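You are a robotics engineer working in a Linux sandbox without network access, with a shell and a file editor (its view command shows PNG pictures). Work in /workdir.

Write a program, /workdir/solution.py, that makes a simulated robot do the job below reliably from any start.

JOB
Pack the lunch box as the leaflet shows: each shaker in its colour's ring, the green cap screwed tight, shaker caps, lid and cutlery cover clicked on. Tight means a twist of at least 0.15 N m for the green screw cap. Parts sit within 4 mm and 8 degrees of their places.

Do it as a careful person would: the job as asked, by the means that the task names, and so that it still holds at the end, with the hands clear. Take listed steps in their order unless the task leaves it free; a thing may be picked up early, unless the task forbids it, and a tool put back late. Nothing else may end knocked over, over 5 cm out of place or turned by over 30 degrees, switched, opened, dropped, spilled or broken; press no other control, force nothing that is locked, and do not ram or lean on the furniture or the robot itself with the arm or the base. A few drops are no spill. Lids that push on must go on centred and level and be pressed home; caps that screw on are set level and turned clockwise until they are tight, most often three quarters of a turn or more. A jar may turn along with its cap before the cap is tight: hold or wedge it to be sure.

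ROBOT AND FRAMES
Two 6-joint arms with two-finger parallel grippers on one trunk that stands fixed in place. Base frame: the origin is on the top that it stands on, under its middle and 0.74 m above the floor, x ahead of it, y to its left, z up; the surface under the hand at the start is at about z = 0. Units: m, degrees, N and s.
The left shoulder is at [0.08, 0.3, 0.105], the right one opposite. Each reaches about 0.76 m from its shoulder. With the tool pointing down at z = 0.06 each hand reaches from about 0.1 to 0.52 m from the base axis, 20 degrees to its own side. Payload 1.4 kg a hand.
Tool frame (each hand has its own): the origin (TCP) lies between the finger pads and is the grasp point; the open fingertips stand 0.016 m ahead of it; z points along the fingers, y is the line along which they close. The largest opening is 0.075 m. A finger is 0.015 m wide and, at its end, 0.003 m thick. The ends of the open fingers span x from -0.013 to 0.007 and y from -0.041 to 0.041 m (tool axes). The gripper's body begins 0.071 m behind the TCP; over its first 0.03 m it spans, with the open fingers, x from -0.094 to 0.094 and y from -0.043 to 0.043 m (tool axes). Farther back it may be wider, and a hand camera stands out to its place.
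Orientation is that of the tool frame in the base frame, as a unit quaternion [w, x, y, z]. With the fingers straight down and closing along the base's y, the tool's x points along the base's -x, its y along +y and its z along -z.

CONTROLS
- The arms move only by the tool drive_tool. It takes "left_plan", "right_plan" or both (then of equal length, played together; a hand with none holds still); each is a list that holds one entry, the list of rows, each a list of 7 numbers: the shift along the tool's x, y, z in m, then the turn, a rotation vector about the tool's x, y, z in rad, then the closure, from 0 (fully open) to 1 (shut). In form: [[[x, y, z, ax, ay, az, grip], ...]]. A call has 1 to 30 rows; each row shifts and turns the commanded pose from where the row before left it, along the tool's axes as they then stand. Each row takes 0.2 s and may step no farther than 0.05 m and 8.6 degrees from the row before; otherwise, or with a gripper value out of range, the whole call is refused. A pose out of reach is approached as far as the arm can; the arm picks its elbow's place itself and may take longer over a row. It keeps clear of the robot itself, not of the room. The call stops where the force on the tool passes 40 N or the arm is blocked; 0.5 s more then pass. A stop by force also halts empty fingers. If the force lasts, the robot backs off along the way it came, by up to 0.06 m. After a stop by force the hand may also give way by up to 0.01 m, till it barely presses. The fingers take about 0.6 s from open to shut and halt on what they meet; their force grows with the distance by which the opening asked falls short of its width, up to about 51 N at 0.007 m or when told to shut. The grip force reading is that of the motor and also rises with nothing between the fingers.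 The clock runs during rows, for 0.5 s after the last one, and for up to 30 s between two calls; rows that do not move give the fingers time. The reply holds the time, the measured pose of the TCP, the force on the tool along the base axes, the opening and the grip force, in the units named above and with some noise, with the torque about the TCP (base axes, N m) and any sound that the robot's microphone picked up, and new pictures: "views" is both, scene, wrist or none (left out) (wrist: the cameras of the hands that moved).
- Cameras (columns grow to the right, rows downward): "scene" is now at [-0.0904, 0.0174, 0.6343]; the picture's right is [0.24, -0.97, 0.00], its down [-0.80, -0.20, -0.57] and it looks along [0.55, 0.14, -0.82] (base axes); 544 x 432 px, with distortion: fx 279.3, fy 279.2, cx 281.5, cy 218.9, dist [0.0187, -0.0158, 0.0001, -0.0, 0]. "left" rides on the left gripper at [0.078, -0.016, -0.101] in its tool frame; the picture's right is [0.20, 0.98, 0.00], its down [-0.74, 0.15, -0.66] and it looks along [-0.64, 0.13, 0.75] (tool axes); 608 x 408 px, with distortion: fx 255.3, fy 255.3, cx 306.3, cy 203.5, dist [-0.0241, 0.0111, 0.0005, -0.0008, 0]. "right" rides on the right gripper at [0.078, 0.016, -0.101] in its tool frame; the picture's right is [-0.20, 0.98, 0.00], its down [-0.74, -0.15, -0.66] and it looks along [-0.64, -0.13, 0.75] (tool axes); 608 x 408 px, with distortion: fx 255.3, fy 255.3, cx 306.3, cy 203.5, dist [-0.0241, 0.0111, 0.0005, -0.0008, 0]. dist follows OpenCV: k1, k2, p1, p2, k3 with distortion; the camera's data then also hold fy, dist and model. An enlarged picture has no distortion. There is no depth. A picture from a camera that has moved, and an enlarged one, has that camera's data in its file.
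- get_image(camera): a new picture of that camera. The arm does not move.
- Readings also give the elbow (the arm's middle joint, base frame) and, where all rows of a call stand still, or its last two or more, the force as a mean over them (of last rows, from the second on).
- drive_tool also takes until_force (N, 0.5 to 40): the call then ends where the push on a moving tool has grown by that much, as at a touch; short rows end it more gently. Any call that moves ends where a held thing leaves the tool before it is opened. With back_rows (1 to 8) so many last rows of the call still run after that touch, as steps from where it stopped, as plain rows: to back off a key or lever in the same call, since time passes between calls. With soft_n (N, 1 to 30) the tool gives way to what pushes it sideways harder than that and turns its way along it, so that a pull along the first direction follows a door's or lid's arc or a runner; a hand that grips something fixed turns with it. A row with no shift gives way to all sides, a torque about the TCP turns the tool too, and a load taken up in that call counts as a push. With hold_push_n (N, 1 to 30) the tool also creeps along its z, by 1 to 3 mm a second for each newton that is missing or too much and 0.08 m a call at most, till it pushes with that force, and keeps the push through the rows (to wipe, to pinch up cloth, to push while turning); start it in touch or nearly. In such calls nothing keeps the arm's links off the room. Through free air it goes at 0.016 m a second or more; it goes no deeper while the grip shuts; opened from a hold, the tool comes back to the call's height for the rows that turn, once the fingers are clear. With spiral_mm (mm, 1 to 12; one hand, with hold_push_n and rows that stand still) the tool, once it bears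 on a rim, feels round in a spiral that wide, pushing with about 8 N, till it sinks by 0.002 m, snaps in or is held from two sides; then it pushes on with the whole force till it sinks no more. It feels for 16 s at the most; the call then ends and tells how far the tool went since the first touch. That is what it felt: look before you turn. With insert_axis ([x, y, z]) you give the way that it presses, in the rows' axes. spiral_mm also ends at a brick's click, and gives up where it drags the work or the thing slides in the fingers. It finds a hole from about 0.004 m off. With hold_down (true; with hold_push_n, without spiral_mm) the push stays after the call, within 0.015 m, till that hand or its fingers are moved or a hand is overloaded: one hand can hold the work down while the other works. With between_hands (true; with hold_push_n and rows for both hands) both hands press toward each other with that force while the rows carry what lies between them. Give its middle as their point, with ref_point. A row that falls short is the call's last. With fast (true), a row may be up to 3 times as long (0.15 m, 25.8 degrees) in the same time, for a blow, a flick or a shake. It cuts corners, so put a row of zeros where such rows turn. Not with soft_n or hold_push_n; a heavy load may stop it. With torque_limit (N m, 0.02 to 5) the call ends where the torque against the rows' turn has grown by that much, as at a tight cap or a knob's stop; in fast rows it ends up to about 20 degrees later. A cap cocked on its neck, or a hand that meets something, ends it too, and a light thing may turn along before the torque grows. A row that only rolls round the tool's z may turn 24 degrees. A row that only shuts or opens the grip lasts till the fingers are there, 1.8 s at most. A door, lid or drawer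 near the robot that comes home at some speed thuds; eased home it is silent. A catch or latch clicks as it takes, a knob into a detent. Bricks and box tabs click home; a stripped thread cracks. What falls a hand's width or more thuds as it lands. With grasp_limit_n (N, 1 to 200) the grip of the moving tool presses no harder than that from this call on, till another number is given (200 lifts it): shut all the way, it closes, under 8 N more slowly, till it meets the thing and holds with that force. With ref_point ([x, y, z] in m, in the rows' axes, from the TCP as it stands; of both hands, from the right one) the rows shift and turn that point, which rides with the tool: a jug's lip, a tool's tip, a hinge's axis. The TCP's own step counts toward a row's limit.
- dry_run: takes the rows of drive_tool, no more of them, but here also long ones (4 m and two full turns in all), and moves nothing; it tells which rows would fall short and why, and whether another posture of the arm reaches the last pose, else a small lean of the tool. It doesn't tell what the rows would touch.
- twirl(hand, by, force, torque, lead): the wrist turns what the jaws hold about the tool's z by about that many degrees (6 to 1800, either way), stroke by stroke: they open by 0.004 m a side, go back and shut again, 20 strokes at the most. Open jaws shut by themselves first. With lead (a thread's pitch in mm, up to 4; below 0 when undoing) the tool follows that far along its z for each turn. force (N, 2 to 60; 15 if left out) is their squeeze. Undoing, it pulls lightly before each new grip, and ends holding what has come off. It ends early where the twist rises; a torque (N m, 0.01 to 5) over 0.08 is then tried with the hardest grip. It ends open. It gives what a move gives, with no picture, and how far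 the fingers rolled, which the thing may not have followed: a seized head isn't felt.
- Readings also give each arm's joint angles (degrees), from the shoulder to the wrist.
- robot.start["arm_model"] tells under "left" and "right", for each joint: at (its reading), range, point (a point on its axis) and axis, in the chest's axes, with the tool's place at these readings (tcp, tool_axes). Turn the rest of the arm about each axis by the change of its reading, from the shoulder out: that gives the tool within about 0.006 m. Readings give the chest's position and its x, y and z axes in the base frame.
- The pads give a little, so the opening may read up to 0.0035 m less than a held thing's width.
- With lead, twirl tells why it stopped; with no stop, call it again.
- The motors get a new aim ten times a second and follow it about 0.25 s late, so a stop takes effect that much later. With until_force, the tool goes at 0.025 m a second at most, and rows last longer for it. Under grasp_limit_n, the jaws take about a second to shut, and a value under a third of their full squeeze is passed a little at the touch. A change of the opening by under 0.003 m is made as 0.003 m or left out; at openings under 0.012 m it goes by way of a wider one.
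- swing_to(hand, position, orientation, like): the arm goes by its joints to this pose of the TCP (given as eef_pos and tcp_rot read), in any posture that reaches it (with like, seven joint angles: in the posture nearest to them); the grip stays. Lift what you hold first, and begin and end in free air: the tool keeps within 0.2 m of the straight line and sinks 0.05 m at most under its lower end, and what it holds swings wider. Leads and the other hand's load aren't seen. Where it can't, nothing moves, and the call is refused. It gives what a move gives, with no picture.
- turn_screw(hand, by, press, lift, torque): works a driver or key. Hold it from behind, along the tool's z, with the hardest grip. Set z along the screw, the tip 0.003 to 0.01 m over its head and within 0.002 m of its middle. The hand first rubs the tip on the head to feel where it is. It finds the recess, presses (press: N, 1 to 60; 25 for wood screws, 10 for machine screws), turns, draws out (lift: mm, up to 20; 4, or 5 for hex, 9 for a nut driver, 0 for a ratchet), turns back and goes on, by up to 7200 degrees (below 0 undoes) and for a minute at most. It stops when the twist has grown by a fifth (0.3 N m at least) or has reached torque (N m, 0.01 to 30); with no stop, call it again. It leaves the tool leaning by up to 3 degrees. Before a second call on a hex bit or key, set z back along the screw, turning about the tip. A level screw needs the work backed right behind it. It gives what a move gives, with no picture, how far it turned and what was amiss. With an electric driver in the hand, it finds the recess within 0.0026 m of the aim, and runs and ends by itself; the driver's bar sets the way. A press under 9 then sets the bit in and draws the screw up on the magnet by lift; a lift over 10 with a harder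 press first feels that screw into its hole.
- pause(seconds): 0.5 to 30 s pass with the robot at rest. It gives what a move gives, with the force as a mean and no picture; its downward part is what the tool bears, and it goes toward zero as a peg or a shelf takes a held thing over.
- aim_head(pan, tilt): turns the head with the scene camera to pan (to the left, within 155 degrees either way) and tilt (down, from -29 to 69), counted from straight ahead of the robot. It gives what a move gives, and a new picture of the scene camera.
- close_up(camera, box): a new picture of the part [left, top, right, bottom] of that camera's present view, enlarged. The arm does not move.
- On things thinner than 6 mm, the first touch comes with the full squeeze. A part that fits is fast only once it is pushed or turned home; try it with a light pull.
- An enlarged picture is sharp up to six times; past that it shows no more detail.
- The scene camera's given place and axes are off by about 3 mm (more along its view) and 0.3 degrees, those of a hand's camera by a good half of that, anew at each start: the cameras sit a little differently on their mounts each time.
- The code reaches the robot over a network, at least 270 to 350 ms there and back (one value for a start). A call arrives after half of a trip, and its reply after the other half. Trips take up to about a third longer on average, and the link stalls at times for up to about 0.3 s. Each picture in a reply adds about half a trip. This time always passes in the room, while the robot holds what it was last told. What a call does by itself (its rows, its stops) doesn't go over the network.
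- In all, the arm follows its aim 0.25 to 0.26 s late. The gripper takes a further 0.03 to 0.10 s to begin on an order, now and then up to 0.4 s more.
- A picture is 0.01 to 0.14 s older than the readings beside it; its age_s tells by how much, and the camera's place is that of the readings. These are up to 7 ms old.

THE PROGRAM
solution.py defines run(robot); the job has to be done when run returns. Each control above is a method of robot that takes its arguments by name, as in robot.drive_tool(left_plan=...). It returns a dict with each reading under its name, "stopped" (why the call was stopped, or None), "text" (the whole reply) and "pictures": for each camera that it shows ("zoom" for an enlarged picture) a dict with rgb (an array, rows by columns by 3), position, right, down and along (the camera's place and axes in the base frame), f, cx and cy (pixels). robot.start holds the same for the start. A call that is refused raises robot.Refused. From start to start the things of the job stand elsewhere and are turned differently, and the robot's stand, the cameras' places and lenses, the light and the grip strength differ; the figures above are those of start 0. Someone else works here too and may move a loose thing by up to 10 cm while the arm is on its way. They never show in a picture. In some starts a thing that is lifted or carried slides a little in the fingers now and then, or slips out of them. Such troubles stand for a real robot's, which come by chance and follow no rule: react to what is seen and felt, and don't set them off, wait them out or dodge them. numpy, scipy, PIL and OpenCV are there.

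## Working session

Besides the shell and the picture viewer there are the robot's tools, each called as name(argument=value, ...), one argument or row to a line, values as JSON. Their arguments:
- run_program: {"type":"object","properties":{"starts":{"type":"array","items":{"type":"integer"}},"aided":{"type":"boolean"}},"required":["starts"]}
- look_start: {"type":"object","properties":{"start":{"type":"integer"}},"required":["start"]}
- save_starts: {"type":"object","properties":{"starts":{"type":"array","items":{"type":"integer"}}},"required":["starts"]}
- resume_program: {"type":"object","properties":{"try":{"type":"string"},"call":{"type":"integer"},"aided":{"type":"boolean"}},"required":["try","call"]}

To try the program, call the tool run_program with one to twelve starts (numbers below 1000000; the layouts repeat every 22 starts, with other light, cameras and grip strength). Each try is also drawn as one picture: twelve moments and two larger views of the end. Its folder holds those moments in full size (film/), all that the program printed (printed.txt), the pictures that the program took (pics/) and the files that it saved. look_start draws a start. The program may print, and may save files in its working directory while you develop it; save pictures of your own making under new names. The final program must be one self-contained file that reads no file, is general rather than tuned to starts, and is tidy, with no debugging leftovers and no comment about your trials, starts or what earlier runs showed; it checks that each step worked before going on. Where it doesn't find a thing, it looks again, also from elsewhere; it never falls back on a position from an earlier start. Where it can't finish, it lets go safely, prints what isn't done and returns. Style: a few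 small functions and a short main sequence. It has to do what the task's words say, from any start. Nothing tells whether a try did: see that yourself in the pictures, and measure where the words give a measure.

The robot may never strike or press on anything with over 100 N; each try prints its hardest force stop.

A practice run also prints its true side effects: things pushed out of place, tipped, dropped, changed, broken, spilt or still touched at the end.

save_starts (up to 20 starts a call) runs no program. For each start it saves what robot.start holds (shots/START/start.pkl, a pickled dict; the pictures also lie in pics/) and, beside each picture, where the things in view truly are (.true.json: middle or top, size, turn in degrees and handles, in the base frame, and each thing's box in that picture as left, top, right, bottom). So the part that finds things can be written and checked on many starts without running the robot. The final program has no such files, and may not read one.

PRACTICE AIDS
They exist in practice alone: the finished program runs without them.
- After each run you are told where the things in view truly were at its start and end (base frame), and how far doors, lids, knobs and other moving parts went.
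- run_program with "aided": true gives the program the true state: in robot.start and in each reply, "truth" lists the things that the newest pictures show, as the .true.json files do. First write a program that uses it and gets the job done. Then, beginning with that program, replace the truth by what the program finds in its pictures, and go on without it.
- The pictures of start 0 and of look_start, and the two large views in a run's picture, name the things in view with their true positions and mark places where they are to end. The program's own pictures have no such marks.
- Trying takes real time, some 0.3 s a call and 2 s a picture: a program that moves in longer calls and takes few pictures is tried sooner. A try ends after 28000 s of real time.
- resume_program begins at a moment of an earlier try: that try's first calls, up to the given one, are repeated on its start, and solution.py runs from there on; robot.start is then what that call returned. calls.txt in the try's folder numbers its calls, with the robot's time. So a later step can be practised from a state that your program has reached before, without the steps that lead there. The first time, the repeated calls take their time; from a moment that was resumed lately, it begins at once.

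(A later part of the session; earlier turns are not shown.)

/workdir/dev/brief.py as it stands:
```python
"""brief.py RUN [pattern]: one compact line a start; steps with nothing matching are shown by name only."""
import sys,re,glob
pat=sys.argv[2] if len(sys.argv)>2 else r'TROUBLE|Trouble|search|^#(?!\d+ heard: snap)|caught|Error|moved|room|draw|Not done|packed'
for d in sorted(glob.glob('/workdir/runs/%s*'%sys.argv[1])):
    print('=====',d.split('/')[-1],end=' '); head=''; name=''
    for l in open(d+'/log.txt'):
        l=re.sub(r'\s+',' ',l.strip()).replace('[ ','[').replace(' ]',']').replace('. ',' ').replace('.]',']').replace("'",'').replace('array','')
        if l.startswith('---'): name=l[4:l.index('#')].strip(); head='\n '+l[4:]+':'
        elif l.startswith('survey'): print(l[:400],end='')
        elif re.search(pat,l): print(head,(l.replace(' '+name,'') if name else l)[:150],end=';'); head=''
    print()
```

run_program(
  starts=[218,240,262,284,232,254,241,245,231,236,238,251],
  aided=true,
)

```text
start 218: the program ran to its end; ended at 2066 s after 1033 calls; force stops 0; side effects: none; picture: runs/048_start218/film.png
truly, at the start (base frame, m): lunch box middle [0.253, 0.581, 0.021], turned -160.0 degrees; long divider middle [0.485, 0.44, 0.024], turned -94.0 degrees; short divider middle [0.441, 0.443, 0.024], turned -94.0 degrees; ice pack middle [0.291, 0.218, 0.018], turned 177.0 degrees; frittata square middle [0.569, 0.203, 0.015], turned -160.0 degrees; frittata square middle [0.157, 0.219, 0.015], turned -65.0 degrees; orange tomato middle [0.329, 0.375, 0.012], turned -101.0 degrees; orange tomato middle [0.509, 0.138, 0.018], turned 83.0 degrees; orange tomato middle [0.398, 0.05, 0.012], turned -51.0 degrees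; dressing pot middle [0.288, 0.093, 0.022], turned 121.0 degrees; salt shaker middle [0.096, 0.421, 0.022], turned -27.0 degrees; pepper shaker middle [0.384, 0.326, 0.022], turned -154.0 degrees; travel fork middle [0.426, 0.695, 0.016], turned -97.0 degrees; travel spoon middle [0.479, 0.689, 0.016], turned -97.0 degrees; green screw cap middle [0.564, 0.089, 0.008], turned 98.0 degrees; white shaker cap middle [0.163, 0.442, 0.006], turned 108.0 degrees
truly, at the end (base frame, m): lunch box middle [0.253, 0.579, 0.021], turned -160.0 degrees; travel fork middle [0.25, 0.593, 0.063], turned -160.0 degrees; travel spoon middle [0.259, 0.567, 0.063], turned -160.0 degrees; lunch box lid middle [0.253, 0.579, 0.054], turned -160.0 degrees; cutlery cover middle [0.253, 0.579, 0.077], turned 20.0 degrees
calls 1033 t 2066.2 cpu 68 MB 319

start 240: the program ran to its end; ended at 1949 s after 940 calls; force stops 0; side effects: none; picture: runs/048_start240/film.png
truly, at the start (base frame, m): lunch box middle [0.253, 0.581, 0.021], turned -160.0 degrees; long divider middle [0.485, 0.44, 0.024], turned -94.0 degrees; short divider middle [0.441, 0.443, 0.024], turned -94.0 degrees; ice pack middle [0.291, 0.218, 0.018], turned 177.0 degrees; frittata square middle [0.569, 0.203, 0.015], turned -160.0 degrees; frittata square middle [0.157, 0.219, 0.015], turned -65.0 degrees; orange tomato middle [0.329, 0.375, 0.012], turned -101.0 degrees; orange tomato middle [0.509, 0.138, 0.018], turned 83.0 degrees; orange tomato middle [0.398, 0.05, 0.012], turned -51.0 degrees; dressing pot middle [0.288, 0.093, 0.022], turned 121.0 degrees; salt shaker middle [0.096, 0.421, 0.022], turned -27.0 degrees; pepper shaker middle [0.384, 0.326, 0.022], turned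 -154.0 degrees; travel fork middle [0.426, 0.695, 0.016], turned -97.0 degrees; travel spoon middle [0.479, 0.689, 0.016], turned -97.0 degrees; green screw cap middle [0.564, 0.089, 0.008], turned 98.0 degrees; white shaker cap middle [0.163, 0.442, 0.006], turned 108.0 degrees
truly, at the end (base frame, m): lunch box middle [0.252, 0.58, 0.021], turned -161.0 degrees; travel fork middle [0.249, 0.594, 0.063], turned -160.0 degrees; travel spoon middle [0.256, 0.567, 0.063], turned -161.0 degrees; lunch box lid middle [0.252, 0.58, 0.054], turned -161.0 degrees; cutlery cover middle [0.252, 0.58, 0.077], turned 19.0 degrees
calls 940 t 1948.7 cpu 64 MB 317

start 262: the program ran to its end; ended at 1959 s after 960 calls; force stops 0; side effects: none; picture: runs/048_start262/film.png
truly, at the start (base frame, m): lunch box middle [0.253, 0.581, 0.021], turned -160.0 degrees; long divider middle [0.485, 0.44, 0.024], turned -94.0 degrees; short divider middle [0.441, 0.443, 0.024], turned -94.0 degrees; ice pack middle [0.291, 0.218, 0.018], turned 177.0 degrees; frittata square middle [0.569, 0.203, 0.015], turned -160.0 degrees; frittata square middle [0.157, 0.219, 0.015], turned -65.0 degrees; orange tomato middle [0.329, 0.375, 0.012], turned -101.0 degrees; orange tomato middle [0.509, 0.138, 0.018], turned 83.0 degrees; orange tomato middle [0.398, 0.05, 0.012], turned -51.0 degrees; dressing pot middle [0.288, 0.093, 0.022], turned 121.0 degrees; salt shaker middle [0.096, 0.421, 0.022], turned -27.0 degrees; pepper shaker middle [0.384, 0.326, 0.022], turned -154.0 degrees; travel fork middle [0.426, 0.695, 0.016], turned -97.0 degrees; travel spoon middle [0.479, 0.689, 0.016], turned -97.0 degrees; green screw cap middle [0.564, 0.089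, 0.008], turned 98.0 degrees; white shaker cap middle [0.163, 0.442, 0.006], turned 108.0 degrees
truly, at the end (base frame, m): lunch box middle [0.252, 0.579, 0.021], turned -160.0 degrees; travel fork middle [0.246, 0.59, 0.067], turned -159.0 degrees; travel spoon middle [0.26, 0.568, 0.063], turned -160.0 degrees; lunch box lid middle [0.252, 0.579, 0.054], turned -160.0 degrees; cutlery cover middle [0.252, 0.579, 0.077], turned 20.0 degrees
calls 960 t 1959.3 cpu 66 MB 318

start 284: the program ran to its end; ended at 1974 s after 919 calls; force stops 0; side effects: none; picture: runs/048_start284/film.png
truly, at the start (base frame, m): lunch box middle [0.253, 0.581, 0.021], turned -160.0 degrees; long divider middle [0.485, 0.44, 0.024], turned -94.0 degrees; short divider middle [0.441, 0.443, 0.024], turned -94.0 degrees; ice pack middle [0.291, 0.218, 0.018], turned 177.0 degrees; frittata square middle [0.569, 0.203, 0.015], turned -160.0 degrees; frittata square middle [0.157, 0.219, 0.015], turned -65.0 degrees; orange tomato middle [0.329, 0.375, 0.012], turned -101.0 degrees; orange tomato middle [0.509, 0.138, 0.018], turned 83.0 degrees; orange tomato middle [0.398, 0.05, 0.012], turned -51.0 degrees; dressing pot middle [0.288, 0.093, 0.022], turned 121.0 degrees; salt shaker middle [0.096, 0.421, 0.022], turned -27.0 degrees; pepper shaker middle [0.384, 0.326, 0.022], turned -154.0 degrees; travel fork middle [0.426, 0.695, 0.016], turned -97.0 degrees; travel spoon middle [0.479, 0.689, 0.016], turned -97.0 degrees; green screw cap middle [0.564, 0.089, 0.008], turned 98.0 degrees; white shaker cap middle [0.163, 0.442, 0.006], turned 108.0 degrees
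truly, at the end (base frame, m): lunch box middle [0.252, 0.579, 0.021], turned -161.0 degrees; travel fork middle [0.248, 0.59, 0.063], turned -161.0 degrees; travel spoon middle [0.259, 0.566, 0.063], turned -160.0 degrees; lunch box lid middle [0.252, 0.579, 0.054], turned -161.0 degrees; cutlery cover middle [0.252, 0.579, 0.077], turned 20.0 degrees
calls 919 t 1973.6 cpu 63 MB 320

start 232: the program ran to its end; ended at 1857 s after 857 calls; force stops 0; side effects: none; picture: runs/048_start232/film.png
truly, at the start (base frame, m): lunch box middle [0.242, 0.378, 0.021], turned -9.0 degrees; long divider middle [0.485, 0.383, 0.024], turned -99.0 degrees; short divider middle [0.442, 0.39, 0.024], turned -99.0 degrees; ice pack middle [0.217, -0.005, 0.018], turned -33.0 degrees; frittata square middle [0.221, 0.226, 0.015], turned -58.0 degrees; frittata square middle [0.356, 0.072, 0.019], turned -67.0 degrees; orange tomato middle [0.364, -0.004, 0.012], turned -135.0 degrees; orange tomato middle [0.612, 0.098, 0.012], turned 14.0 degrees; orange tomato middle [0.493, 0.15, 0.018], turned 133.0 degrees; dressing pot middle [0.364, 0.237, 0.022], turned 143.0 degrees; salt shaker middle [0.158, 0.138, 0.022], turned 127.0 degrees; pepper shaker middle [0.278, 0.117, 0.022], turned -14.0 degrees; travel fork middle [0.438, 0.587, 0.016], turned -73.0 degrees; travel spoon middle [0.489, 0.602, 0.016], turned -73.0 degrees; green screw cap middle [0.521, -0.003, 0.008], turned -158.0 degrees; white shaker cap middle [0.432, 0.273, 0.006], turned -43.0 degrees
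truly, at the end (base frame, m): lunch box middle [0.263, 0.396, 0.021], turned -48.0 degrees; travel fork middle [0.253, 0.387, 0.063], turned -48.0 degrees; travel spoon middle [0.273, 0.404, 0.063], turned -49.0 degrees; lunch box lid middle [0.263, 0.396, 0.054], turned -48.0 degrees; cutlery cover middle [0.263, 0.396, 0.077], turned 132.0 degrees; tomato dish middle [0.24, -0.765, 0.005], turned -90.0 degrees; serving platter middle [0.365, -0.49, 0.008], turned -90.0 degrees; frittata wedge middle [0.272, -0.28, 0.025], turned 0.0 degrees
calls 857 t 1856.8 cpu 55 MB 268

start 254: the program ran to its end; ended at 1994 s after 982 calls; force stops 0; side effects: none; picture: runs/048_start254/film.png
truly, at the start (base frame, m): lunch box middle [0.242, 0.378, 0.021], turned -9.0 degrees; long divider middle [0.485, 0.383, 0.024], turned -99.0 degrees; short divider middle [0.442, 0.39, 0.024], turned -99.0 degrees; ice pack middle [0.217, -0.005, 0.018], turned -33.0 degrees; frittata square middle [0.221, 0.226, 0.015], turned -58.0 degrees; frittata square middle [0.356, 0.072, 0.019], turned -67.0 degrees; orange tomato middle [0.364, -0.004, 0.012], turned -135.0 degrees; orange tomato middle [0.612, 0.098, 0.012], turned 14.0 degrees; orange tomato middle [0.493, 0.15, 0.018], turned 133.0 degrees; dressing pot middle [0.364, 0.237, 0.022], turned 143.0 degrees; salt shaker middle [0.158, 0.138, 0.022], turned 127.0 degrees; pepper shaker middle [0.278, 0.117, 0.022], turned -14.0 degrees; travel fork middle [0.438, 0.587, 0.016], turned -73.0 degrees; travel spoon middle [0.489, 0.602, 0.016], turned -73.0 degrees; green screw cap middle [0.521, -0.003, 0.008], turned -158.0 degrees; white shaker cap middle [0.432, 0.273, 0.006], turned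 -43.0 degrees
truly, at the end (base frame, m): lunch box middle [0.26, 0.405, 0.021], turned -49.0 degrees; travel fork middle [0.249, 0.396, 0.063], turned -49.0 degrees; travel spoon middle [0.269, 0.413, 0.063], turned -49.0 degrees; lunch box lid middle [0.26, 0.405, 0.054], turned -49.0 degrees; cutlery cover middle [0.355, 0.639, 0.011], turned 91.0 degrees; tomato dish middle [0.24, -0.765, 0.005], turned -90.0 degrees; serving platter middle [0.365, -0.49, 0.008], turned -90.0 degrees; frittata wedge middle [0.272, -0.28, 0.025], turned 0.0 degrees
calls 982 t 1994.0 cpu 62 MB 323

start 241: the program ran to its end; ended at 2319 s after 1086 calls; force stops 0; side effects: none; picture: runs/048_start241/film.png
truly, at the start (base frame, m): lunch box middle [0.305, 0.381, 0.021], turned -93.0 degrees; long divider middle [0.475, 0.369, 0.024], turned -86.0 degrees; short divider middle [0.432, 0.366, 0.024], turned -86.0 degrees; ice pack middle [0.152, 0.161, 0.018], turned 49.0 degrees; frittata square middle [0.241, 0.104, 0.015], turned -106.0 degrees; frittata square middle [0.406, 0.194, 0.021], turned 110.0 degrees; orange tomato middle [0.297, 0.097, 0.012], turned 109.0 degrees; orange tomato middle [0.323, 0.039, 0.012], turned -83.0 degrees; orange tomato middle [0.573, 0.091, 0.012], turned -64.0 degrees; dressing pot middle [0.111, 0.417, 0.022], turned 144.0 degrees; salt shaker middle [0.309, 0.176, 0.022], turned -22.0 degrees; pepper shaker middle [0.084, 0.046, 0.022], turned -99.0 degrees; travel fork middle [0.435, 0.576, 0.016], turned -89.0 degrees; travel spoon middle [0.488, 0.577, 0.016], turned -89.0 degrees; green screw cap middle [0.258, -0.008, 0.008], turned 0.0 degrees; white shaker cap middle [0.518, -0.057, 0.006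], turned -59.0 degrees
truly, at the end (base frame, m): lunch box middle [0.305, 0.378, 0.021], turned -93.0 degrees; travel fork middle [0.292, 0.378, 0.063], turned -93.0 degrees; travel spoon middle [0.318, 0.377, 0.063], turned -93.0 degrees; lunch box lid middle [0.305, 0.378, 0.054], turned 87.0 degrees; cutlery cover middle [0.305, 0.378, 0.077], turned 87.0 degrees; tomato dish middle [0.24, -0.765, 0.005], turned -90.0 degrees; serving platter middle [0.365, -0.49, 0.008], turned -90.0 degrees; frittata wedge middle [0.272, -0.28, 0.025], turned 0.0 degrees
calls 1086 t 2319.0 cpu 72 MB 510

start 245: the program ran to its end; ended at 2357 s after 1159 calls; force stops 0; side effects: none; picture: runs/048_start245/film.png
truly, at the start (base frame, m): lunch box middle [0.219, 0.464, 0.021], turned -167.0 degrees; long divider middle [0.471, 0.482, 0.024], turned -107.0 degrees; short divider middle [0.428, 0.495, 0.024], turned -107.0 degrees; ice pack middle [0.284, 0.17, 0.018], turned -4.0 degrees; frittata square middle [0.312, 0.263, 0.015], turned -162.0 degrees; frittata square middle [0.408, 0.111, 0.015], turned 111.0 degrees; orange tomato middle [0.62, 0.237, 0.012], turned 167.0 degrees; orange tomato middle [0.394, 0.047, 0.012], turned 168.0 degrees; orange tomato middle [0.26, 0.099, 0.012], turned -144.0 degrees; dressing pot middle [0.171, 0.191, 0.022], turned 12.0 degrees; salt shaker middle [0.337, 0.332, 0.022], turned -86.0 degrees; pepper shaker middle [0.593, 0.096, 0.022], turned -176.0 degrees; travel fork middle [0.44, 0.699, 0.016], turned -74.0 degrees; travel spoon middle [0.491, 0.714, 0.016], turned -74.0 degrees; green screw cap middle [0.165, 0.274, 0.008], turned 176.0 degrees; white shaker cap middle [0.193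, 0.044, 0.006], turned 159.0 degrees
truly, at the end (base frame, m): lunch box middle [0.209, 0.481, 0.021], turned 163.0 degrees; travel fork middle [0.212, 0.493, 0.063], turned 163.0 degrees; travel spoon middle [0.204, 0.468, 0.063], turned 162.0 degrees; lunch box lid middle [0.209, 0.481, 0.054], turned -17.0 degrees; cutlery cover middle [0.36, 0.835, 0.011], turned -92.0 degrees; tomato dish middle [0.24, -0.665, 0.005], turned -90.0 degrees; serving platter middle [0.365, -0.39, 0.008], turned -90.0 degrees
calls 1159 t 2356.8 cpu 70 MB 303

start 231: the program ran to its end; ended at 2098 s after 1013 calls; force stops 0; side effects: none; picture: runs/048_start231/film.png
truly, at the start (base frame, m): lunch box middle [0.305, 0.039, 0.021], turned -93.0 degrees; long divider middle [0.492, 0.08, 0.024], turned -85.0 degrees; short divider middle [0.448, 0.076, 0.024], turned -85.0 degrees; ice pack middle [0.13, -0.087, 0.018], turned 91.0 degrees; frittata square middle [0.233, -0.154, 0.015], turned 39.0 degrees; frittata square middle [0.371, -0.177, 0.021], turned 88.0 degrees; orange tomato middle [0.616, -0.272, 0.012], turned 40.0 degrees; orange tomato middle [0.286, -0.221, 0.012], turned 77.0 degrees; orange tomato middle [0.418, -0.24, 0.018], turned 146.0 degrees; dressing pot middle [0.152, 0.072, 0.022], turned 98.0 degrees; salt shaker middle [0.315, -0.134, 0.022], turned 76.0 degrees; pepper shaker middle [0.55, -0.279, 0.022], turned -56.0 degrees; travel fork middle [0.429, 0.279, 0.016], turned -92.0 degrees; travel spoon middle [0.482, 0.278, 0.016], turned -92.0 degrees; green screw cap middle [0.202, -0.31, 0.008], turned 2.0 degrees; white shaker cap middle [0.269, -0.321, 0.006], turned 24.0 degrees
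truly, at the end (base frame, m): lunch box middle [0.304, 0.04, 0.021], turned -93.0 degrees; travel fork middle [0.289, 0.038, 0.063], turned -92.0 degrees; travel spoon middle [0.316, 0.04, 0.063], turned -92.0 degrees; lunch box lid middle [0.304, 0.04, 0.054], turned 87.0 degrees; cutlery cover middle [0.304, 0.04, 0.077], turned -92.0 degrees; frittata wedge middle [0.272, -0.5, 0.025], turned 0.0 degrees; frittata wedge middle [0.272, -0.42, 0.025], turned 0.0 degrees; pepper tin middle [0.16, 0.745, 0.009], turned 4.0 degrees; frittata board middle [0.338, -0.5, 0.006], turned -90.0 degrees; frittata wedge middle [0.404, -0.58, 0.025], turned 180.0 degrees; frittata wedge middle [0.404, -0.5, 0.025], turned 180.0 degrees; frittata wedge middle [0.404, -0.42, 0.025], turned 180.0 degrees
truly, parts that move: green gift box right inner wall turns from 90 (shut) to 0 (open) degrees: 0 at the start, 0 to 0 on the way, 0 at the end
calls 1013 t 2097.5 cpu 63 MB 301

start 236: the program ran to its end; ended at 1963 s after 958 calls; force stops 0; side effects: none; picture: runs/048_start236/film.png
truly, at the start (base frame, m): lunch box middle [0.201, 0.517, 0.021], turned -90.0 degrees; long divider middle [0.369, 0.505, 0.024], turned -90.0 degrees; short divider middle [0.325, 0.505, 0.024], turned -90.0 degrees; ice pack middle [0.205, 0.255, 0.018], turned 4.0 degrees; frittata square middle [0.423, 0.111, 0.015], turned 38.0 degrees; frittata square middle [0.204, 0.17, 0.015], turned 155.0 degrees; orange tomato middle [0.309, 0.356, 0.012], turned 144.0 degrees; orange tomato middle [0.472, 0.286, 0.012], turned 107.0 degrees; orange tomato middle [0.288, 0.209, 0.018], turned 68.0 degrees; salt shaker middle [-0.044, 0.152, 0.022], turned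 -130.0 degrees; pepper shaker middle [0.013, 0.45, 0.022], turned 163.0 degrees; travel fork middle [0.268, 0.735, 0.016], turned -105.0 degrees; travel spoon middle [0.319, 0.722, 0.016], turned -105.0 degrees; green screw cap middle [-0.039, 0.259, 0.008], turned -74.0 degrees; white shaker cap middle [-0.045, 0.422, 0.006], turned 89.0 degrees; black shaker cap middle [0.115, 0.161, 0.006], turned -20.0 degrees
truly, at the end (base frame, m): lunch box middle [0.196, 0.544, 0.021], turned -110.0 degrees; travel fork middle [0.186, 0.551, 0.063], turned -109.0 degrees; travel spoon middle [0.21, 0.541, 0.063], turned -109.0 degrees; lunch box lid middle [0.196, 0.544, 0.054], turned 70.0 degrees; cutlery cover middle [0.415, 0.92, 0.011], turned 139.0 degrees; divider holder middle [0.346, 0.505, 0.009], turned -90.0 degrees; cutlery rest middle [0.294, 0.731, 0.006], turned -105.0 degrees; serving platter middle [0.265, -0.34, 0.008], turned -90.0 degrees
calls 958 t 1962.9 cpu 59 MB 308

start 238: the program ran to its end; ended at 2039 s after 934 calls; force stops 0; side effects: none; picture: runs/048_start238/film.png
truly, at the start (base frame, m): lunch box middle [0.295, 0.193, 0.021], turned -92.0 degrees; long divider middle [0.489, 0.166, 0.024], turned -82.0 degrees; short divider middle [0.446, 0.16, 0.024], turned -82.0 degrees; ice pack middle [0.069, 0.138, 0.018], turned 163.0 degrees; frittata square middle [0.462, -0.159, 0.021], turned -57.0 degrees; frittata square middle [0.396, 0.026, 0.015], turned -103.0 degrees; orange tomato middle [0.074, -0.066, 0.012], turned 169.0 degrees; orange tomato middle [0.339, -0.24, 0.012], turned -149.0 degrees; orange tomato middle [0.392, -0.168, 0.018], turned -160.0 degrees; dressing pot middle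 [0.294, -0.132, 0.022], turned -131.0 degrees; salt shaker middle [0.178, -0.065, 0.022], turned -109.0 degrees; pepper shaker middle [0.098, -0.129, 0.022], turned -171.0 degrees; travel fork middle [0.415, 0.422, 0.016], turned -95.0 degrees; travel spoon middle [0.468, 0.418, 0.016], turned -95.0 degrees; green screw cap middle [0.182, -0.207, 0.008], turned -3.0 degrees; white shaker cap middle [0.464, -0.25, 0.006], turned -19.0 degrees
truly, at the end (base frame, m): lunch box middle [0.293, 0.195, 0.021], turned -92.0 degrees; travel fork middle [0.28, 0.197, 0.063], turned -92.0 degrees; travel spoon middle [0.305, 0.193, 0.063], turned -91.0 degrees; lunch box lid middle [0.293, 0.195, 0.054], turned -92.0 degrees; cutlery cover middle [0.293, 0.195, 0.077], turned -92.0 degrees; frittata wedge middle [0.272, -0.48, 0.025], turned 0.0 degrees; frittata wedge middle [0.272, -0.4, 0.025], turned 0.0 degrees; frittata wedge middle [0.404, -0.48, 0.025], turned 180.0 degrees; frittata board middle [0.338, -0.4, 0.006], turned -90.0 degrees; frittata wedge middle [0.272, -0.32, 0.025], turned 0.0 degrees; pepper tin middle [0.16, 0.845, 0.009], turned 4.0 degrees; serving platter middle [0.365, -0.69, 0.008], turned -90.0 degrees; frittata wedge middle [0.404, -0.4, 0.025], turned 180.0 degrees
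calls 934 t 2039.1 cpu 66 MB 298

start 251: the program ran to its end; ended at 1892 s after 880 calls; force stops 0; side effects: none; picture: runs/048_start251/film.png
truly, at the start (base frame, m): lunch box middle [0.302, 0.268, 0.021], turned -90.0 degrees; long divider middle [0.459, 0.253, 0.024], turned -94.0 degrees; short divider middle [0.415, 0.256, 0.024], turned -94.0 degrees; ice pack middle [0.126, -0.133, 0.018], turned 95.0 degrees; frittata square middle [0.306, -0.04, 0.015], turned 69.0 degrees; frittata square middle [0.389, -0.046, 0.021], turned -124.0 degrees; orange tomato middle [0.475, 0.117, 0.012], turned 4.0 degrees; orange tomato middle [0.244, 0.095, 0.012], turned 142.0 degrees; orange tomato middle [0.278, -0.147, 0.012], turned -122.0 degrees; dressing pot middle [0.149, 0.156, 0.022], turned -137.0 degrees; salt shaker middle [0.092, 0.092, 0.022], turned -87.0 degrees; pepper shaker middle [0.619, 0.02, 0.022], turned -162.0 degrees; travel fork middle [0.401, 0.498, 0.016], turned -68.0 degrees; travel spoon middle [0.45, 0.517, 0.016], turned -68.0 degrees; green screw cap middle [0.326, 0.059, 0.008], turned 21.0 degrees; white shaker cap middle [0.1, -0.023, 0.006], turned -53.0 degrees
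truly, at the end (base frame, m): lunch box middle [0.299, 0.27, 0.021], turned -91.0 degrees; travel fork middle [0.284, 0.271, 0.063], turned -91.0 degrees; travel spoon middle [0.311, 0.27, 0.063], turned -91.0 degrees; lunch box lid middle [0.299, 0.27, 0.054], turned 89.0 degrees; cutlery cover middle [0.299, 0.27, 0.077], turned 89.0 degrees; frittata wedge middle [0.272, -0.38, 0.025], turned 0.0 degrees; serving platter middle [0.365, -0.59, 0.008], turned -90.0 degrees; frittata wedge middle [0.272, -0.3, 0.025], turned 0.0 degrees; frittata wedge middle [0.404, -0.38, 0.025], turned 180.0 degrees; frittata board middle [0.338, -0.3, 0.006], turned -90.0 degrees
truly, parts that move: green gift box right inner wall turns from 90 (shut) to 0 (open) degrees: 0 at the start, 0 to 0 on the way, 0 at the end
calls 880 t 1891.5 cpu 62 MB 297
```

```bash
cd /workdir; python3 dev/brief.py 048 | cut -c1-420; for s in 218 240 262 284 232 254 241 245 231 236 238 251; do echo == $s; awk '/--- spoon/{f=1} /--- cover/{f=0} f' runs/048_start$s/log.txt | grep -E "astray|verify|TRUE|Trouble|FORCED|too deep" | cut -c1-100 | head -14; done
```

```text
===== 048_start218 survey (([-0.7, -4.4]), {})
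 frittata 1 # 198: moved 0.0 [51.3 54.4 0.5 0 0 -0.3];
 ice pack # 267: caught [-1.5 -0.5 0.6 -0 0.6 0.1];
 lid # 654: draw -0.46654489954736 [-81 25 86 42 91 -1] [133 737 75] [-84 -71]; moved 0.14 [19.3 10 0 -0 -0.2 -5.1];
 spoon # 712: caught [-0.7 -1.1 2.4 -0.1 0.3 0.2]; caught [-2.5 -0.7 2.6 -0.1 0.6 -0.1];
 spoon # 816: Trouble: the fingers missed the;
 spoon # 831: Trouble: the fingers missed the;
 spoon # 845: Trouble: the fingers missed the;
 spoon # 860: Trouble: the fingers missed the;
 spoon # 875: caught [-0.5 -1 2.2 -0.1 0.2 0.1]; caught [-2 -0.3 2.4 -0.2 0.6 -0.1];
 cover # 944: draw -1.6893966835034322 [-61 55 55 23 87 86] [431 843 55] [-89 -64]; draw -0.6392360745330894 [-66 50 52 50 89 85] [347 800 57] [-103 -38]; The lunch box is packed.;
===== 048_start231 survey (([-2.05, 3.1]), {})
 ice pack # 227: caught [-1.6 -0.8 0.8 -0.1 0.2 0.1];
 lid # 643: search 0.34 936 [-75.6 6 0 -0 0 1.4];
 fork # 733: caught [-0.6 1.2 1.9 0.4 0.2 0.2];
 fork # 793: Trouble: the fingers missed the;
 fork # 805: Trouble: the fingers missed the;
 fork # 819: Trouble: the fingers missed the;
 fork # 838: Trouble: the fingers missed the;
 fork # 853: Trouble: the fingers missed the;
 fork # 865: Trouble: the fingers missed the;
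 fork # 882: Trouble: the fingers missed the;
 fork # 897: Trouble: the fingers missed the;
 fork # 909: Trouble: the fingers missed the;
 cover # 964: The lunch box is packed.;
===== 048_start232 survey (([5.5, 5.1]), {})
 long divider # 88: room [24 24 0 -0 0 -40] [72 0] left 0;
 pepper shaker # 383: #411 STOP stopped in row 3 (left hand): it sank and bears again, or is held from two sides; the commanded pose is now the measured one; #411 the left tool went since the first touch: [-0.0007, 0.0004, -0.0077];
 cover # 815: The lunch box is packed.;
===== 048_start236 survey (([-8.2, 1.9]), {frittata 2: ([3., 1., -6., -1]), tomato 3: ([2., 2., -7., 0])})
 long divider # 128: room [-36 0 -0 0 0 -20] [29 0] left 0;
 fork # 748: caught [-2.5 -0.2 1.3 -0.1 0.6 0.1]; caught [-2.7 0.4 1.6 0.1 0.7 0.1];
 spoon # 820: Trouble: the fingers missed the;
 spoon # 833: Trouble: the fingers missed the;
 spoon # 846: Trouble: the fingers missed the;
 spoon # 859: Trouble: the fingers missed the;
 spoon # 872: Trouble: the fingers missed the;
 spoon # 887: Trouble: the fingers missed the;
 spoon # 901: Trouble: the fingers missed the;
 spoon # 915: Trouble: the fingers missed the;
 spoon # 929: Trouble: the fingers missed the;
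 spoon # 943: Trouble: the fingers missed the; Not done:, cover;
===== 048_start238 survey (([0.4, 1.1]), {frittata 1: ([2., 1., -5., -0]), tomato 3: ([-51., -72., -8., 0])})
 frittata 1 # 152: caught [-0.5 -1.3 0.7 -0.1 0.1 0.2];
 pepper shaker # 411: #440 STOP stopped in row 3 (left hand): it sank and bears again, or is held from two sides; the commanded pose is now the measured one; #440 the left tool went since the first touch: [0.0, 0.0005, -0.0073];
 spoon # 820: Trouble: the fingers missed the;
 spoon # 834: Trouble: the fingers missed the;
 cover # 880: draw -4.139568139590347 [-19 57 40 56 93 -88] [604 552 58] [-100 -46]; The lunch box is packed.;
===== 048_start240 survey (([-2.85, 2.05]), {spoon: ([-5., -0., -0., -0])})
 frittata 1 # 195: moved 0.0 [77 46.6 -1.8 0 0 2.7];
 ice pack # 269: caught [0.1 0.2 0.6 0 0 0.1]; caught [-0.4 0.3 0.6 0.1 -0 0];
 lid # 677: draw -0.4755145485018928 [-82 25 86 42 91 -1] [126 740 75] [-82 -73]; moved 0.15 [18 10 0 -0.2 -0.2 -5.4];
 cover # 848: draw -1.6715542778982788 [-61 54 56 22 87 86] [421 850 55] [-88 -66]; draw -1.3183318259709886 [-66 50 52 50 89 85] [341 807 57] [-103 -39]; The lunch box is packed.;
===== 048_start241 survey (([-0.4, 0.6]), {tomato 2: ([-5., 1., -2., 0]), spoon: ([0., 7., -0., 0]), fork: ([0., 6., -0., 0])})
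 pepper shaker # 469: #494 STOP stopped in row 3 (left hand): it sank and bears again, or is held from two sides; the commanded pose is now the measured one; #494 the left tool went since the first touch: [-0.0007, 0.0008, -0.008];
 black cap # 588: Trouble: the is not where it was;
 fork # 945: Trouble: the fingers missed the;
 fork # 958: Trouble: the fingers missed the;
 fork # 971: Trouble: the fingers missed the;
 fork # 983: Trouble: the fingers missed the;
 cover # 1030: draw -3.7933170971440164 [-40 50 52 48 91 -94] [485 715 59] [-100 -45]; The lunch box is packed.;
===== 048_start245 survey (([-1.3, -0.3]), {})
 long divider # 88: room [0 -24 -0 0 0 -30] [58 0] left 0;
 frittata 2 # 209: caught [-1 -1.5 0.6 -0 -0 0.1];
 ice pack # 258: caught [-0.2 -1 1 0 0 0.1];
 pepper shaker # 408: #436 STOP stopped in row 3 (left hand): it sank and bears again, or is held from two sides; the commanded pose is now the measured one; #436 the left tool went since the first touch: [0.0001, -0.0001, -0.0073];
 green cap # 580: moved 0.01 [74 50.5 0 -0 0 -0];
 fork # 798: search 0.64 404 [-0.2 0.2 -0 -0 -0.1 0.4]; caught [-0.3 0.2 5.4 -0.1 -0 0.2]; caught [-0.9 -0.2 6.2 0.1 -0 0]; caught [-0.1 -0.4 5.4 -0.1 -0 0.1]; Trouble: the has slipped in the fingers;
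 fork # 854: search 0.61 403 [-2.6 -0.4 -0 -0 -0.3 0.3]; caught [0.3 -0 4.6 0 -0 0.1]; caught [0.7 1.2 7.2 0.1 -0.1 0.2]; caught [0.3 0.4 6.9 0 -0.2 -0.1]; caught [0.1 1.9 4.8 0.6 -0.1 0.1]; Trouble: the does not go into its place;
 spoon # 1018: Trouble: the fingers missed the;
 spoon # 1034: Trouble: the fingers missed the;
 spoon # 1047: Trouble: the fingers missed the;
 spoon # 1062: Trouble: the fingers missed the;
 spoon # 1075: Trouble: the fingers missed the;
 spoon # 1089: Trouble: the fingers missed the;
 spoon # 1104: Trouble: the fingers missed the;
 spoon # 1118: Trouble: the fingers missed the;
 spoon # 1131: Trouble: the fingers missed the;
 spoon # 1145: Trouble: the fingers missed the; Not done:, cover;
===== 048_start251 survey (([-3.85, 1.75]), {pepper shaker: ([-4., -1., -0., 0])})
 pepper shaker # 362: #417 STOP stopped in row 3 (left hand): it sank and bears again, or is held from two sides; the commanded pose is now the measured one; #417 the left tool went since the first touch: [-0.0004, 0.0003, -0.0073];
 cover # 835: The lunch box is packed.;
===== 048_start254 survey (([-3.1, 2.2]), {})
 long divider # 88: room [24 36 0 -0 -0 -40] [81 0] left 0;
 pot # 449: #463 STOP stopped in row 7 (left hand): the held thing left the tool; the commanded pose is now the measured one; Trouble: the left arm was stopped: stopped in row 7 (left hand): the held thing left the tool; the commanded pose is now the measured one;
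 spoon # 842: Trouble: the fingers missed the;
 spoon # 856: Trouble: the fingers missed the;
 spoon # 870: Trouble: the fingers missed the;
 spoon # 884: Trouble: the fingers missed the;
 spoon # 898: Trouble: the fingers missed the;
 spoon # 912: Trouble: the fingers missed the;
 spoon # 926: Trouble: the fingers missed the;
 spoon # 940: Trouble: the fingers missed the;
 spoon # 954: Trouble: the fingers missed the;
 spoon # 967: Trouble: the fingers missed the; Not done:, cover;
===== 048_start262 survey (([-1.8, 2.5]), {})
 ice pack # 266: caught [-0.8 -0.7 0.2 0.1 0.2 0.2];
 lid # 694: draw -0.4692878726744949 [-81 25 86 42 91 -1] [129 742 75] [-83 -72]; moved 0.16 [19.9 10 0.1 -0.1 -0.2 -5.8];
 cover # 863: draw -1.6345928240795253 [-61 54 56 22 87 86] [425 851 55] [-88 -65]; search 0.11 314 [85.8 29.5 0.1 0.1 -0.1 -0.2]; draw 0.9934324831031441 [-62 46 77 2 87 86] [410 838 52] [-88 -66]; The lunch box is packed.;
===== 048_start284 survey (([-6.2, -2.7]), {})
 lid # 652: draw -0.4873905527654312 [-81 25 85 42 91 -0] [127 737 75] [-83 -73]; moved 0.16 [19.4 10.6 0 -0.2 -0.2 -5.8];
 cover # 823: draw -1.6668361205031328 [-61 54 57 22 87 86] [424 841 55] [-89 -65]; draw -1.0968712695973553 [-66 50 52 50 89 85] [341 802 57] [-103 -39]; The lunch box is packed.;
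== 218
  astray 0.91 0.88 [-3.  -0.9  0.7] [ 0.4 -1.   0.2  0.  -0.   0.2]
  astray 0.9 0.91 [-3.2 -1.7  0.8] [ 0.5 -1.2 -0.1  0.1 -0.   0.3]
  astray 0.87 0.9 [-2.1 -1.5  0.7] [ 0.7 -1.4 -0.3  0.1 -0.1  0.2]
  verify spoon 0.96 176 [-3.2 -1.7  0.2 -0.1 -0.2  0.8] [-3.2 -1.7]
  TRUE [-3.2 11.8 59.  -0. ] tilt 0 top 67
  astray 0.85 0.91 [-1.  -1.  -0.2] [-0.3 -1.  -0.1  0.1  0.  -0.1]
  verify fork 0.95 194 [-0.7 -0.8  0.   0.   0.1  0.7] [-0.7 -0.8]
  TRUE [ -2.  -14.2  59.   -0. ] tilt 0 top 67
FORCED repick spoon
Trouble: the fingers missed the spoon
Trouble: the fingers missed the spoon
Trouble: the fingers missed the spoon
Trouble: the fingers missed the spoon
  astray 0.91 0.94 [-2.9 -0.5  0.7] [ 0.6 -0.9 -0.   0.  -0.   0.2]
== 240
  astray 0.9 0.95 [-0.8 -0.3  0.8] [ 0.4 -0.7  0.1  0.1  0.   0.1]
  verify spoon 0.88 174 [-2.5 -0.4  0.1 -0.1 -0.2  0. ] [-2.5 -0.4]
  TRUE [-1.8 13.3 59.   0. ] tilt 0 top 67
  astray 0.84 0.94 [-1.8 -1.  -0. ] [-0.  -1.4  0.3  0.1  0.  -0. ]
  verify fork 0.95 194 [-1.4 -1.   0.   0.   0.2  0.4] [-1.4 -1. ]
  TRUE [ -1.7 -14.2  59.    1. ] tilt 0 top 67
FORCED repick spoon
  astray 0.91 0.97 [0.7 0.3 0.9] [-0.2 -0.1  0.5  0.1  0.   0. ]
  verify spoon 0.88 148 [ 0.5  0.1  0.1 -0.1 -0.2  0.1] [0.5 0.1]
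  TRUE [ 0.5 13.6 59.   0. ] tilt 0 top 67
== 262
  astray 0.9 0.92 [-2.3 -0.5  0.7] [ 0.1 -0.2 -0.1  0.2  0.   0. ]
  verify spoon 0.83 176 [-3.1 -0.6  0.1 -0.1 -0.2  0.7] [-3.1 -0.6]
  TRUE [-3.8 13.1 59.  -0. ] tilt 0 top 67
  astray 0.86 0.9 [-0.4 -0.2 -0. ] [-0.5 -0.6 -0.1  0.1  0.  -0.1]
  verify fork 0.88 195 [-0.2 -0.4 -0.  -0.   0.   0.4] [-0.2 -0.4]
  TRUE [ -1.6 -13.2  59.   -0. ] tilt 0 top 67
FORCED repick fork
  astray 0.9 0.71 [ 0.4  1.4 -0. ] [-0.2 -0.5  0.5  0.   0.   0.2]
  verify fork 0.81 164 [-1.   0.7  0.   0.   0.1  0.9] [-1.   0.7]
  TRUE [  1.9 -12.4  57.    1. ] tilt 29 top 76
== 284
  astray 0.9 0.98 [-1.8  0.8  0.5] [ 0.2 -1.   0.6  0.3  0.1 -0.1]
  verify spoon 0.8 175 [-2.8  0.8  0.1 -0.1 -0.1  0.5] [-2.8  0.8]
  TRUE [-2.4 14.6 59.   1. ] tilt 0 top 67
  astray 0.84 0.9 [-1.6 -0.4 -0.3] [-0.  -0.8 -0.2  0.1 -0.  -0.1]
  verify fork 0.93 190 [-0.9 -0.6 -0.   0.   0.1  0.3] [-0.9 -0.6]
  TRUE [ -1.4 -13.3  59.    1. ] tilt 0 top 67
FORCED repick fork
  astray 0.89 0.94 [0.4 1.4 0.1] [ 0.5 -1.2  0.5  0.   0.1  0.3]
  verify fork 0.96 174 [ 0.6  1.3  0.  -0.  -0.   0.2] [0.6 1.3]
  TRUE [  0.2 -11.7  59.    0. ] tilt 0 top 67
== 232
  astray 0.96 0.68 [ 0.6  0.5 -0.4] [-0.5  0.4  0.3  0.  -0.1  0.2]
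  verify spoon 0.94 130 [ 0.7  0.4  0.   0.1 -0.  -0.9] [0.7 0.4]
  TRUE [ 0.  13.5 59.  -1. ] tilt 0 top 67
  astray 0.92 0.84 [-0.9 -0.6 -0.2] [ 0.3 -0.2  0.3  0.  -0.1  0.1]
  verify fork 0.97 146 [-1.1 -0.6 -0.   0.   0.2 -0.4] [-1.1 -0.6]
  TRUE [ -0.7 -14.2  59.   -0. ] tilt 0 top 67
FORCED repick fork
  astray 0.93 0.96 [-0.2  0.2 -0.1] [ 0.1  0.2  0.4 -0.  -0.1  0.2]
  verify fork 0.88 170 [ 0.2  0.   0.   0.   0.3 -0.2] [0.2 0. ]
  TRUE [ -0.  -13.5  59.   -0. ] tilt 0 top 67
== 254
  astray 0.96 0.7 [-0.  -1.  -0.4] [-0.   0.1  0.1 -0.1 -0.1  0.1]
  verify spoon 0.98 132 [ 0.2 -0.9  0.   0.1 -0.  -0. ] [ 0.2 -0.9]
  TRUE [-0.1 12.  59.  -0. ] tilt 0 top 67
  astray 0.92 0.82 [-0.8 -0.5 -0.3] [ 0.   0.1  0.4 -0.  -0.1  0.1]
  verify fork 0.96 146 [-0.6 -0.2 -0.   0.   0.2 -0.5] [-0.6 -0.2]
  TRUE [ -0.5 -12.8  59.   -0. ] tilt 0 top 67
FORCED repick spoon
Trouble: the fingers missed the spoon
Trouble: the fingers missed the spoon
Trouble: the fingers missed the spoon
Trouble: the fingers missed the spoon
Trouble: the fingers missed the spoon
Trouble: the fingers missed the spoon
Trouble: the fingers missed the spoon
== 241
  astray 0.87 0.95 [0.5 0.  0.9] [-1.5  0.3 -0.1 -0.   0.  -0. ]
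  verify spoon 0.97 160 [-1.1  0.   0.1 -0.1 -0.2 -0.3] [-1.1  0. ]
  TRUE [ 0.3 14.  59.  -0. ] tilt 0 top 67
  astray 0.9 0.84 [1.4 0.9 0.5] [-1.4  0.   0.6 -0.   0.1  0.2]
  verify fork 0.94 162 [ 0.5  0.7  0.  -0.5 -0.4  0.7] [0.5 0.7]
  TRUE [  1.6 -11.9  59.   -0. ] tilt 0 top 67
FORCED repick fork
Trouble: the fingers missed the fork
Trouble: the fingers missed the fork
Trouble: the fingers missed the fork
Trouble: the fingers missed the fork
  astray 0.94 0.78 [0.3 0.8 0.1] [-0.5  0.2  0.6  0.   0.   0.2]
  verify fork 0.84 168 [-0.6  0.6  0.  -0.  -0.2 -0.8] [-0.6  0.6]
  TRUE [  0.7 -13.   59.   -0. ] tilt 0 top 67
== 245
  too deep -3.7
  too deep -4.3
  astray 0.89 0.96 [0.4 0.4 0.3] [ 0.4 -0.7  0.   0.1  0.1  0.3]
  verify spoon 0.93 151 [ 0.2  0.4  0.  -0.   0.  -0.3] [0.2 0.4]
  TRUE [ 1.3 12.9 59.  -1. ] tilt 0 top 67
Trouble: the fork has slipped in the fingers
  too deep -2.6
Trouble: the fork does not go into its place
  astray 0.88 0.77 [0.2 0.9 0.3] [ 0.  -0.3  0.6 -0.2 -0.1  0. ]
  verify fork 0.75 156 [ 0.5  1.  -0.  -0.   0.2 -0.1] [0.5 1. ]
  TRUE [  0.6 -12.4  59.    0. ] tilt 0 top 67
FORCED repick spoon
Trouble: the fingers missed the spoon
Trouble: the fingers missed the spoon
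== 231
  astray 0.89 0.98 [-0.8 -1.  -0. ] [ 0.2  0.9 -0.4 -0.2 -0.1  0.1]
  verify spoon 0.99 130 [-0.5 -1.  -0.  -0.   0.1  0.3] [-0.5 -1. ]
  TRUE [-0.6 12.  59.   1. ] tilt 0 top 67
  astray 0.9 0.96 [-2.4 -1.   0. ] [ 0.8  0.3  0.4 -0.  -0.   0.3]
  astray 0.91 0.96 [-0.4  0.9  0. ] [ 0.6  1.5  0.5 -0.1  0.   0.3]
  verify fork 0.98 146 [-0.3  0.5  0.  -0.   0.3 -0.1] [-0.3  0.5]
  TRUE [ -0.3 -13.   59.   -0. ] tilt 0 top 67
FORCED repick fork
Trouble: the fingers missed the fork
Trouble: the fingers missed the fork
Trouble: the fingers missed the fork
Trouble: the fingers missed the fork
Trouble: the fingers missed the fork
Trouble: the fingers missed the fork
== 236
  astray 0.85 0.93 [-1.3  0.2  1.1] [-0.1 -0.2 -0.1  0.1  0.1 -0. ]
  verify spoon 0.74 164 [-2.7  0.   0.1 -0.1 -0.2  0.3] [-2.7  0. ]
  TRUE [-2.6 12.9 59.  -0. ] tilt 0 top 67
  astray 0.89 0.71 [-2.7  0.5 -0.1] [ 0.2 -0.3  0.3 -0.   0.   0. ]
  astray 0.91 0.8 [-5.5  0.4 -0.5] [ 0.4 -0.3  0.4  0.   0.1  0.1]
  astray 0.92 0.9 [-2.1  1.   0.2] [ 0.6 -0.3  0.4  0.   0.1  0.1]
  verify fork 0.7 167 [-2.3  0.9  0.  -0.1  0.1  0.9] [-2.3  0.9]
  TRUE [ -2.8 -12.7  59.    1. ] tilt 0 top 67
FORCED repick spoon
Trouble: the fingers missed the spoon
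Trouble: the fingers missed the spoon
Trouble: the fingers missed the spoon
Trouble: the fingers missed the spoon
Trouble: the fingers missed the spoon
== 238
  astray 0.92 0.95 [0.4 0.2 0.9] [-1.   0.4  0.1  0.4  0.2  0.1]
  verify spoon 0.96 148 [ 0.3  0.2  0.1 -0.1 -0.1  0.4] [0.3 0.2]
  TRUE [ 0.5 14.  59.   0. ] tilt 0 top 67
  astray 0.95 0.81 [-0.8  0.1  0.6] [0.1 0.2 0.4 0.2 0.1 0.2]
  verify fork 0.87 209 [-0.6 -0.1  0.1 -0.   0.  -0.3] [-0.6 -0.1]
  TRUE [ -1.5 -13.1  59.    0. ] tilt 0 top 67
FORCED repick spoon
Trouble: the fingers missed the spoon
Trouble: the fingers missed the spoon
  astray 0.91 0.93 [ 1.5 -0.4 -0.2] [-0.6  0.2  0.3 -0.3 -0.3  0.1]
  verify spoon 0.93 136 [ 2.6 -0.3 -0.   0.   0.1  0.4] [ 2.6 -0.3]
  TRUE [ 1.6 12.1 59.   1. ] tilt 0 top 67
== 251
  astray 0.91 0.97 [-0.9 -1.3 -0.3] [-0.4  0.3 -0.1 -0.1 -0.1  0.2]
  verify spoon 0.93 126 [ 0.2 -1.4 -0.  -0.   0.1  0.2] [ 0.2 -1.4]
  TRUE [-0.2 12.  59.   0. ] tilt 0 top 67
  astray 0.95 0.83 [0.1 0.1 0.3] [-0.3  0.1  0.1  0.1  0.   0.2]
  verify fork 0.9 202 [ 0.1  0.   0.3 -0.5 -0.1 -0.5] [0.1 0. ]
  TRUE [  0.2 -13.   59.    0. ] tilt 0 top 67
FORCED repick fork
  astray 0.9 0.99 [-1.3 -1.5 -0.1] [-0.   0.4  0.4  0.  -0.1  0.1]
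  verify fork 0.94 160 [-1.1 -1.6 -0.  -0.   0.3 -0. ] [-1.1 -1.6]
  TRUE [ -0.7 -15.   59.    0. ] tilt 0 top 67
```

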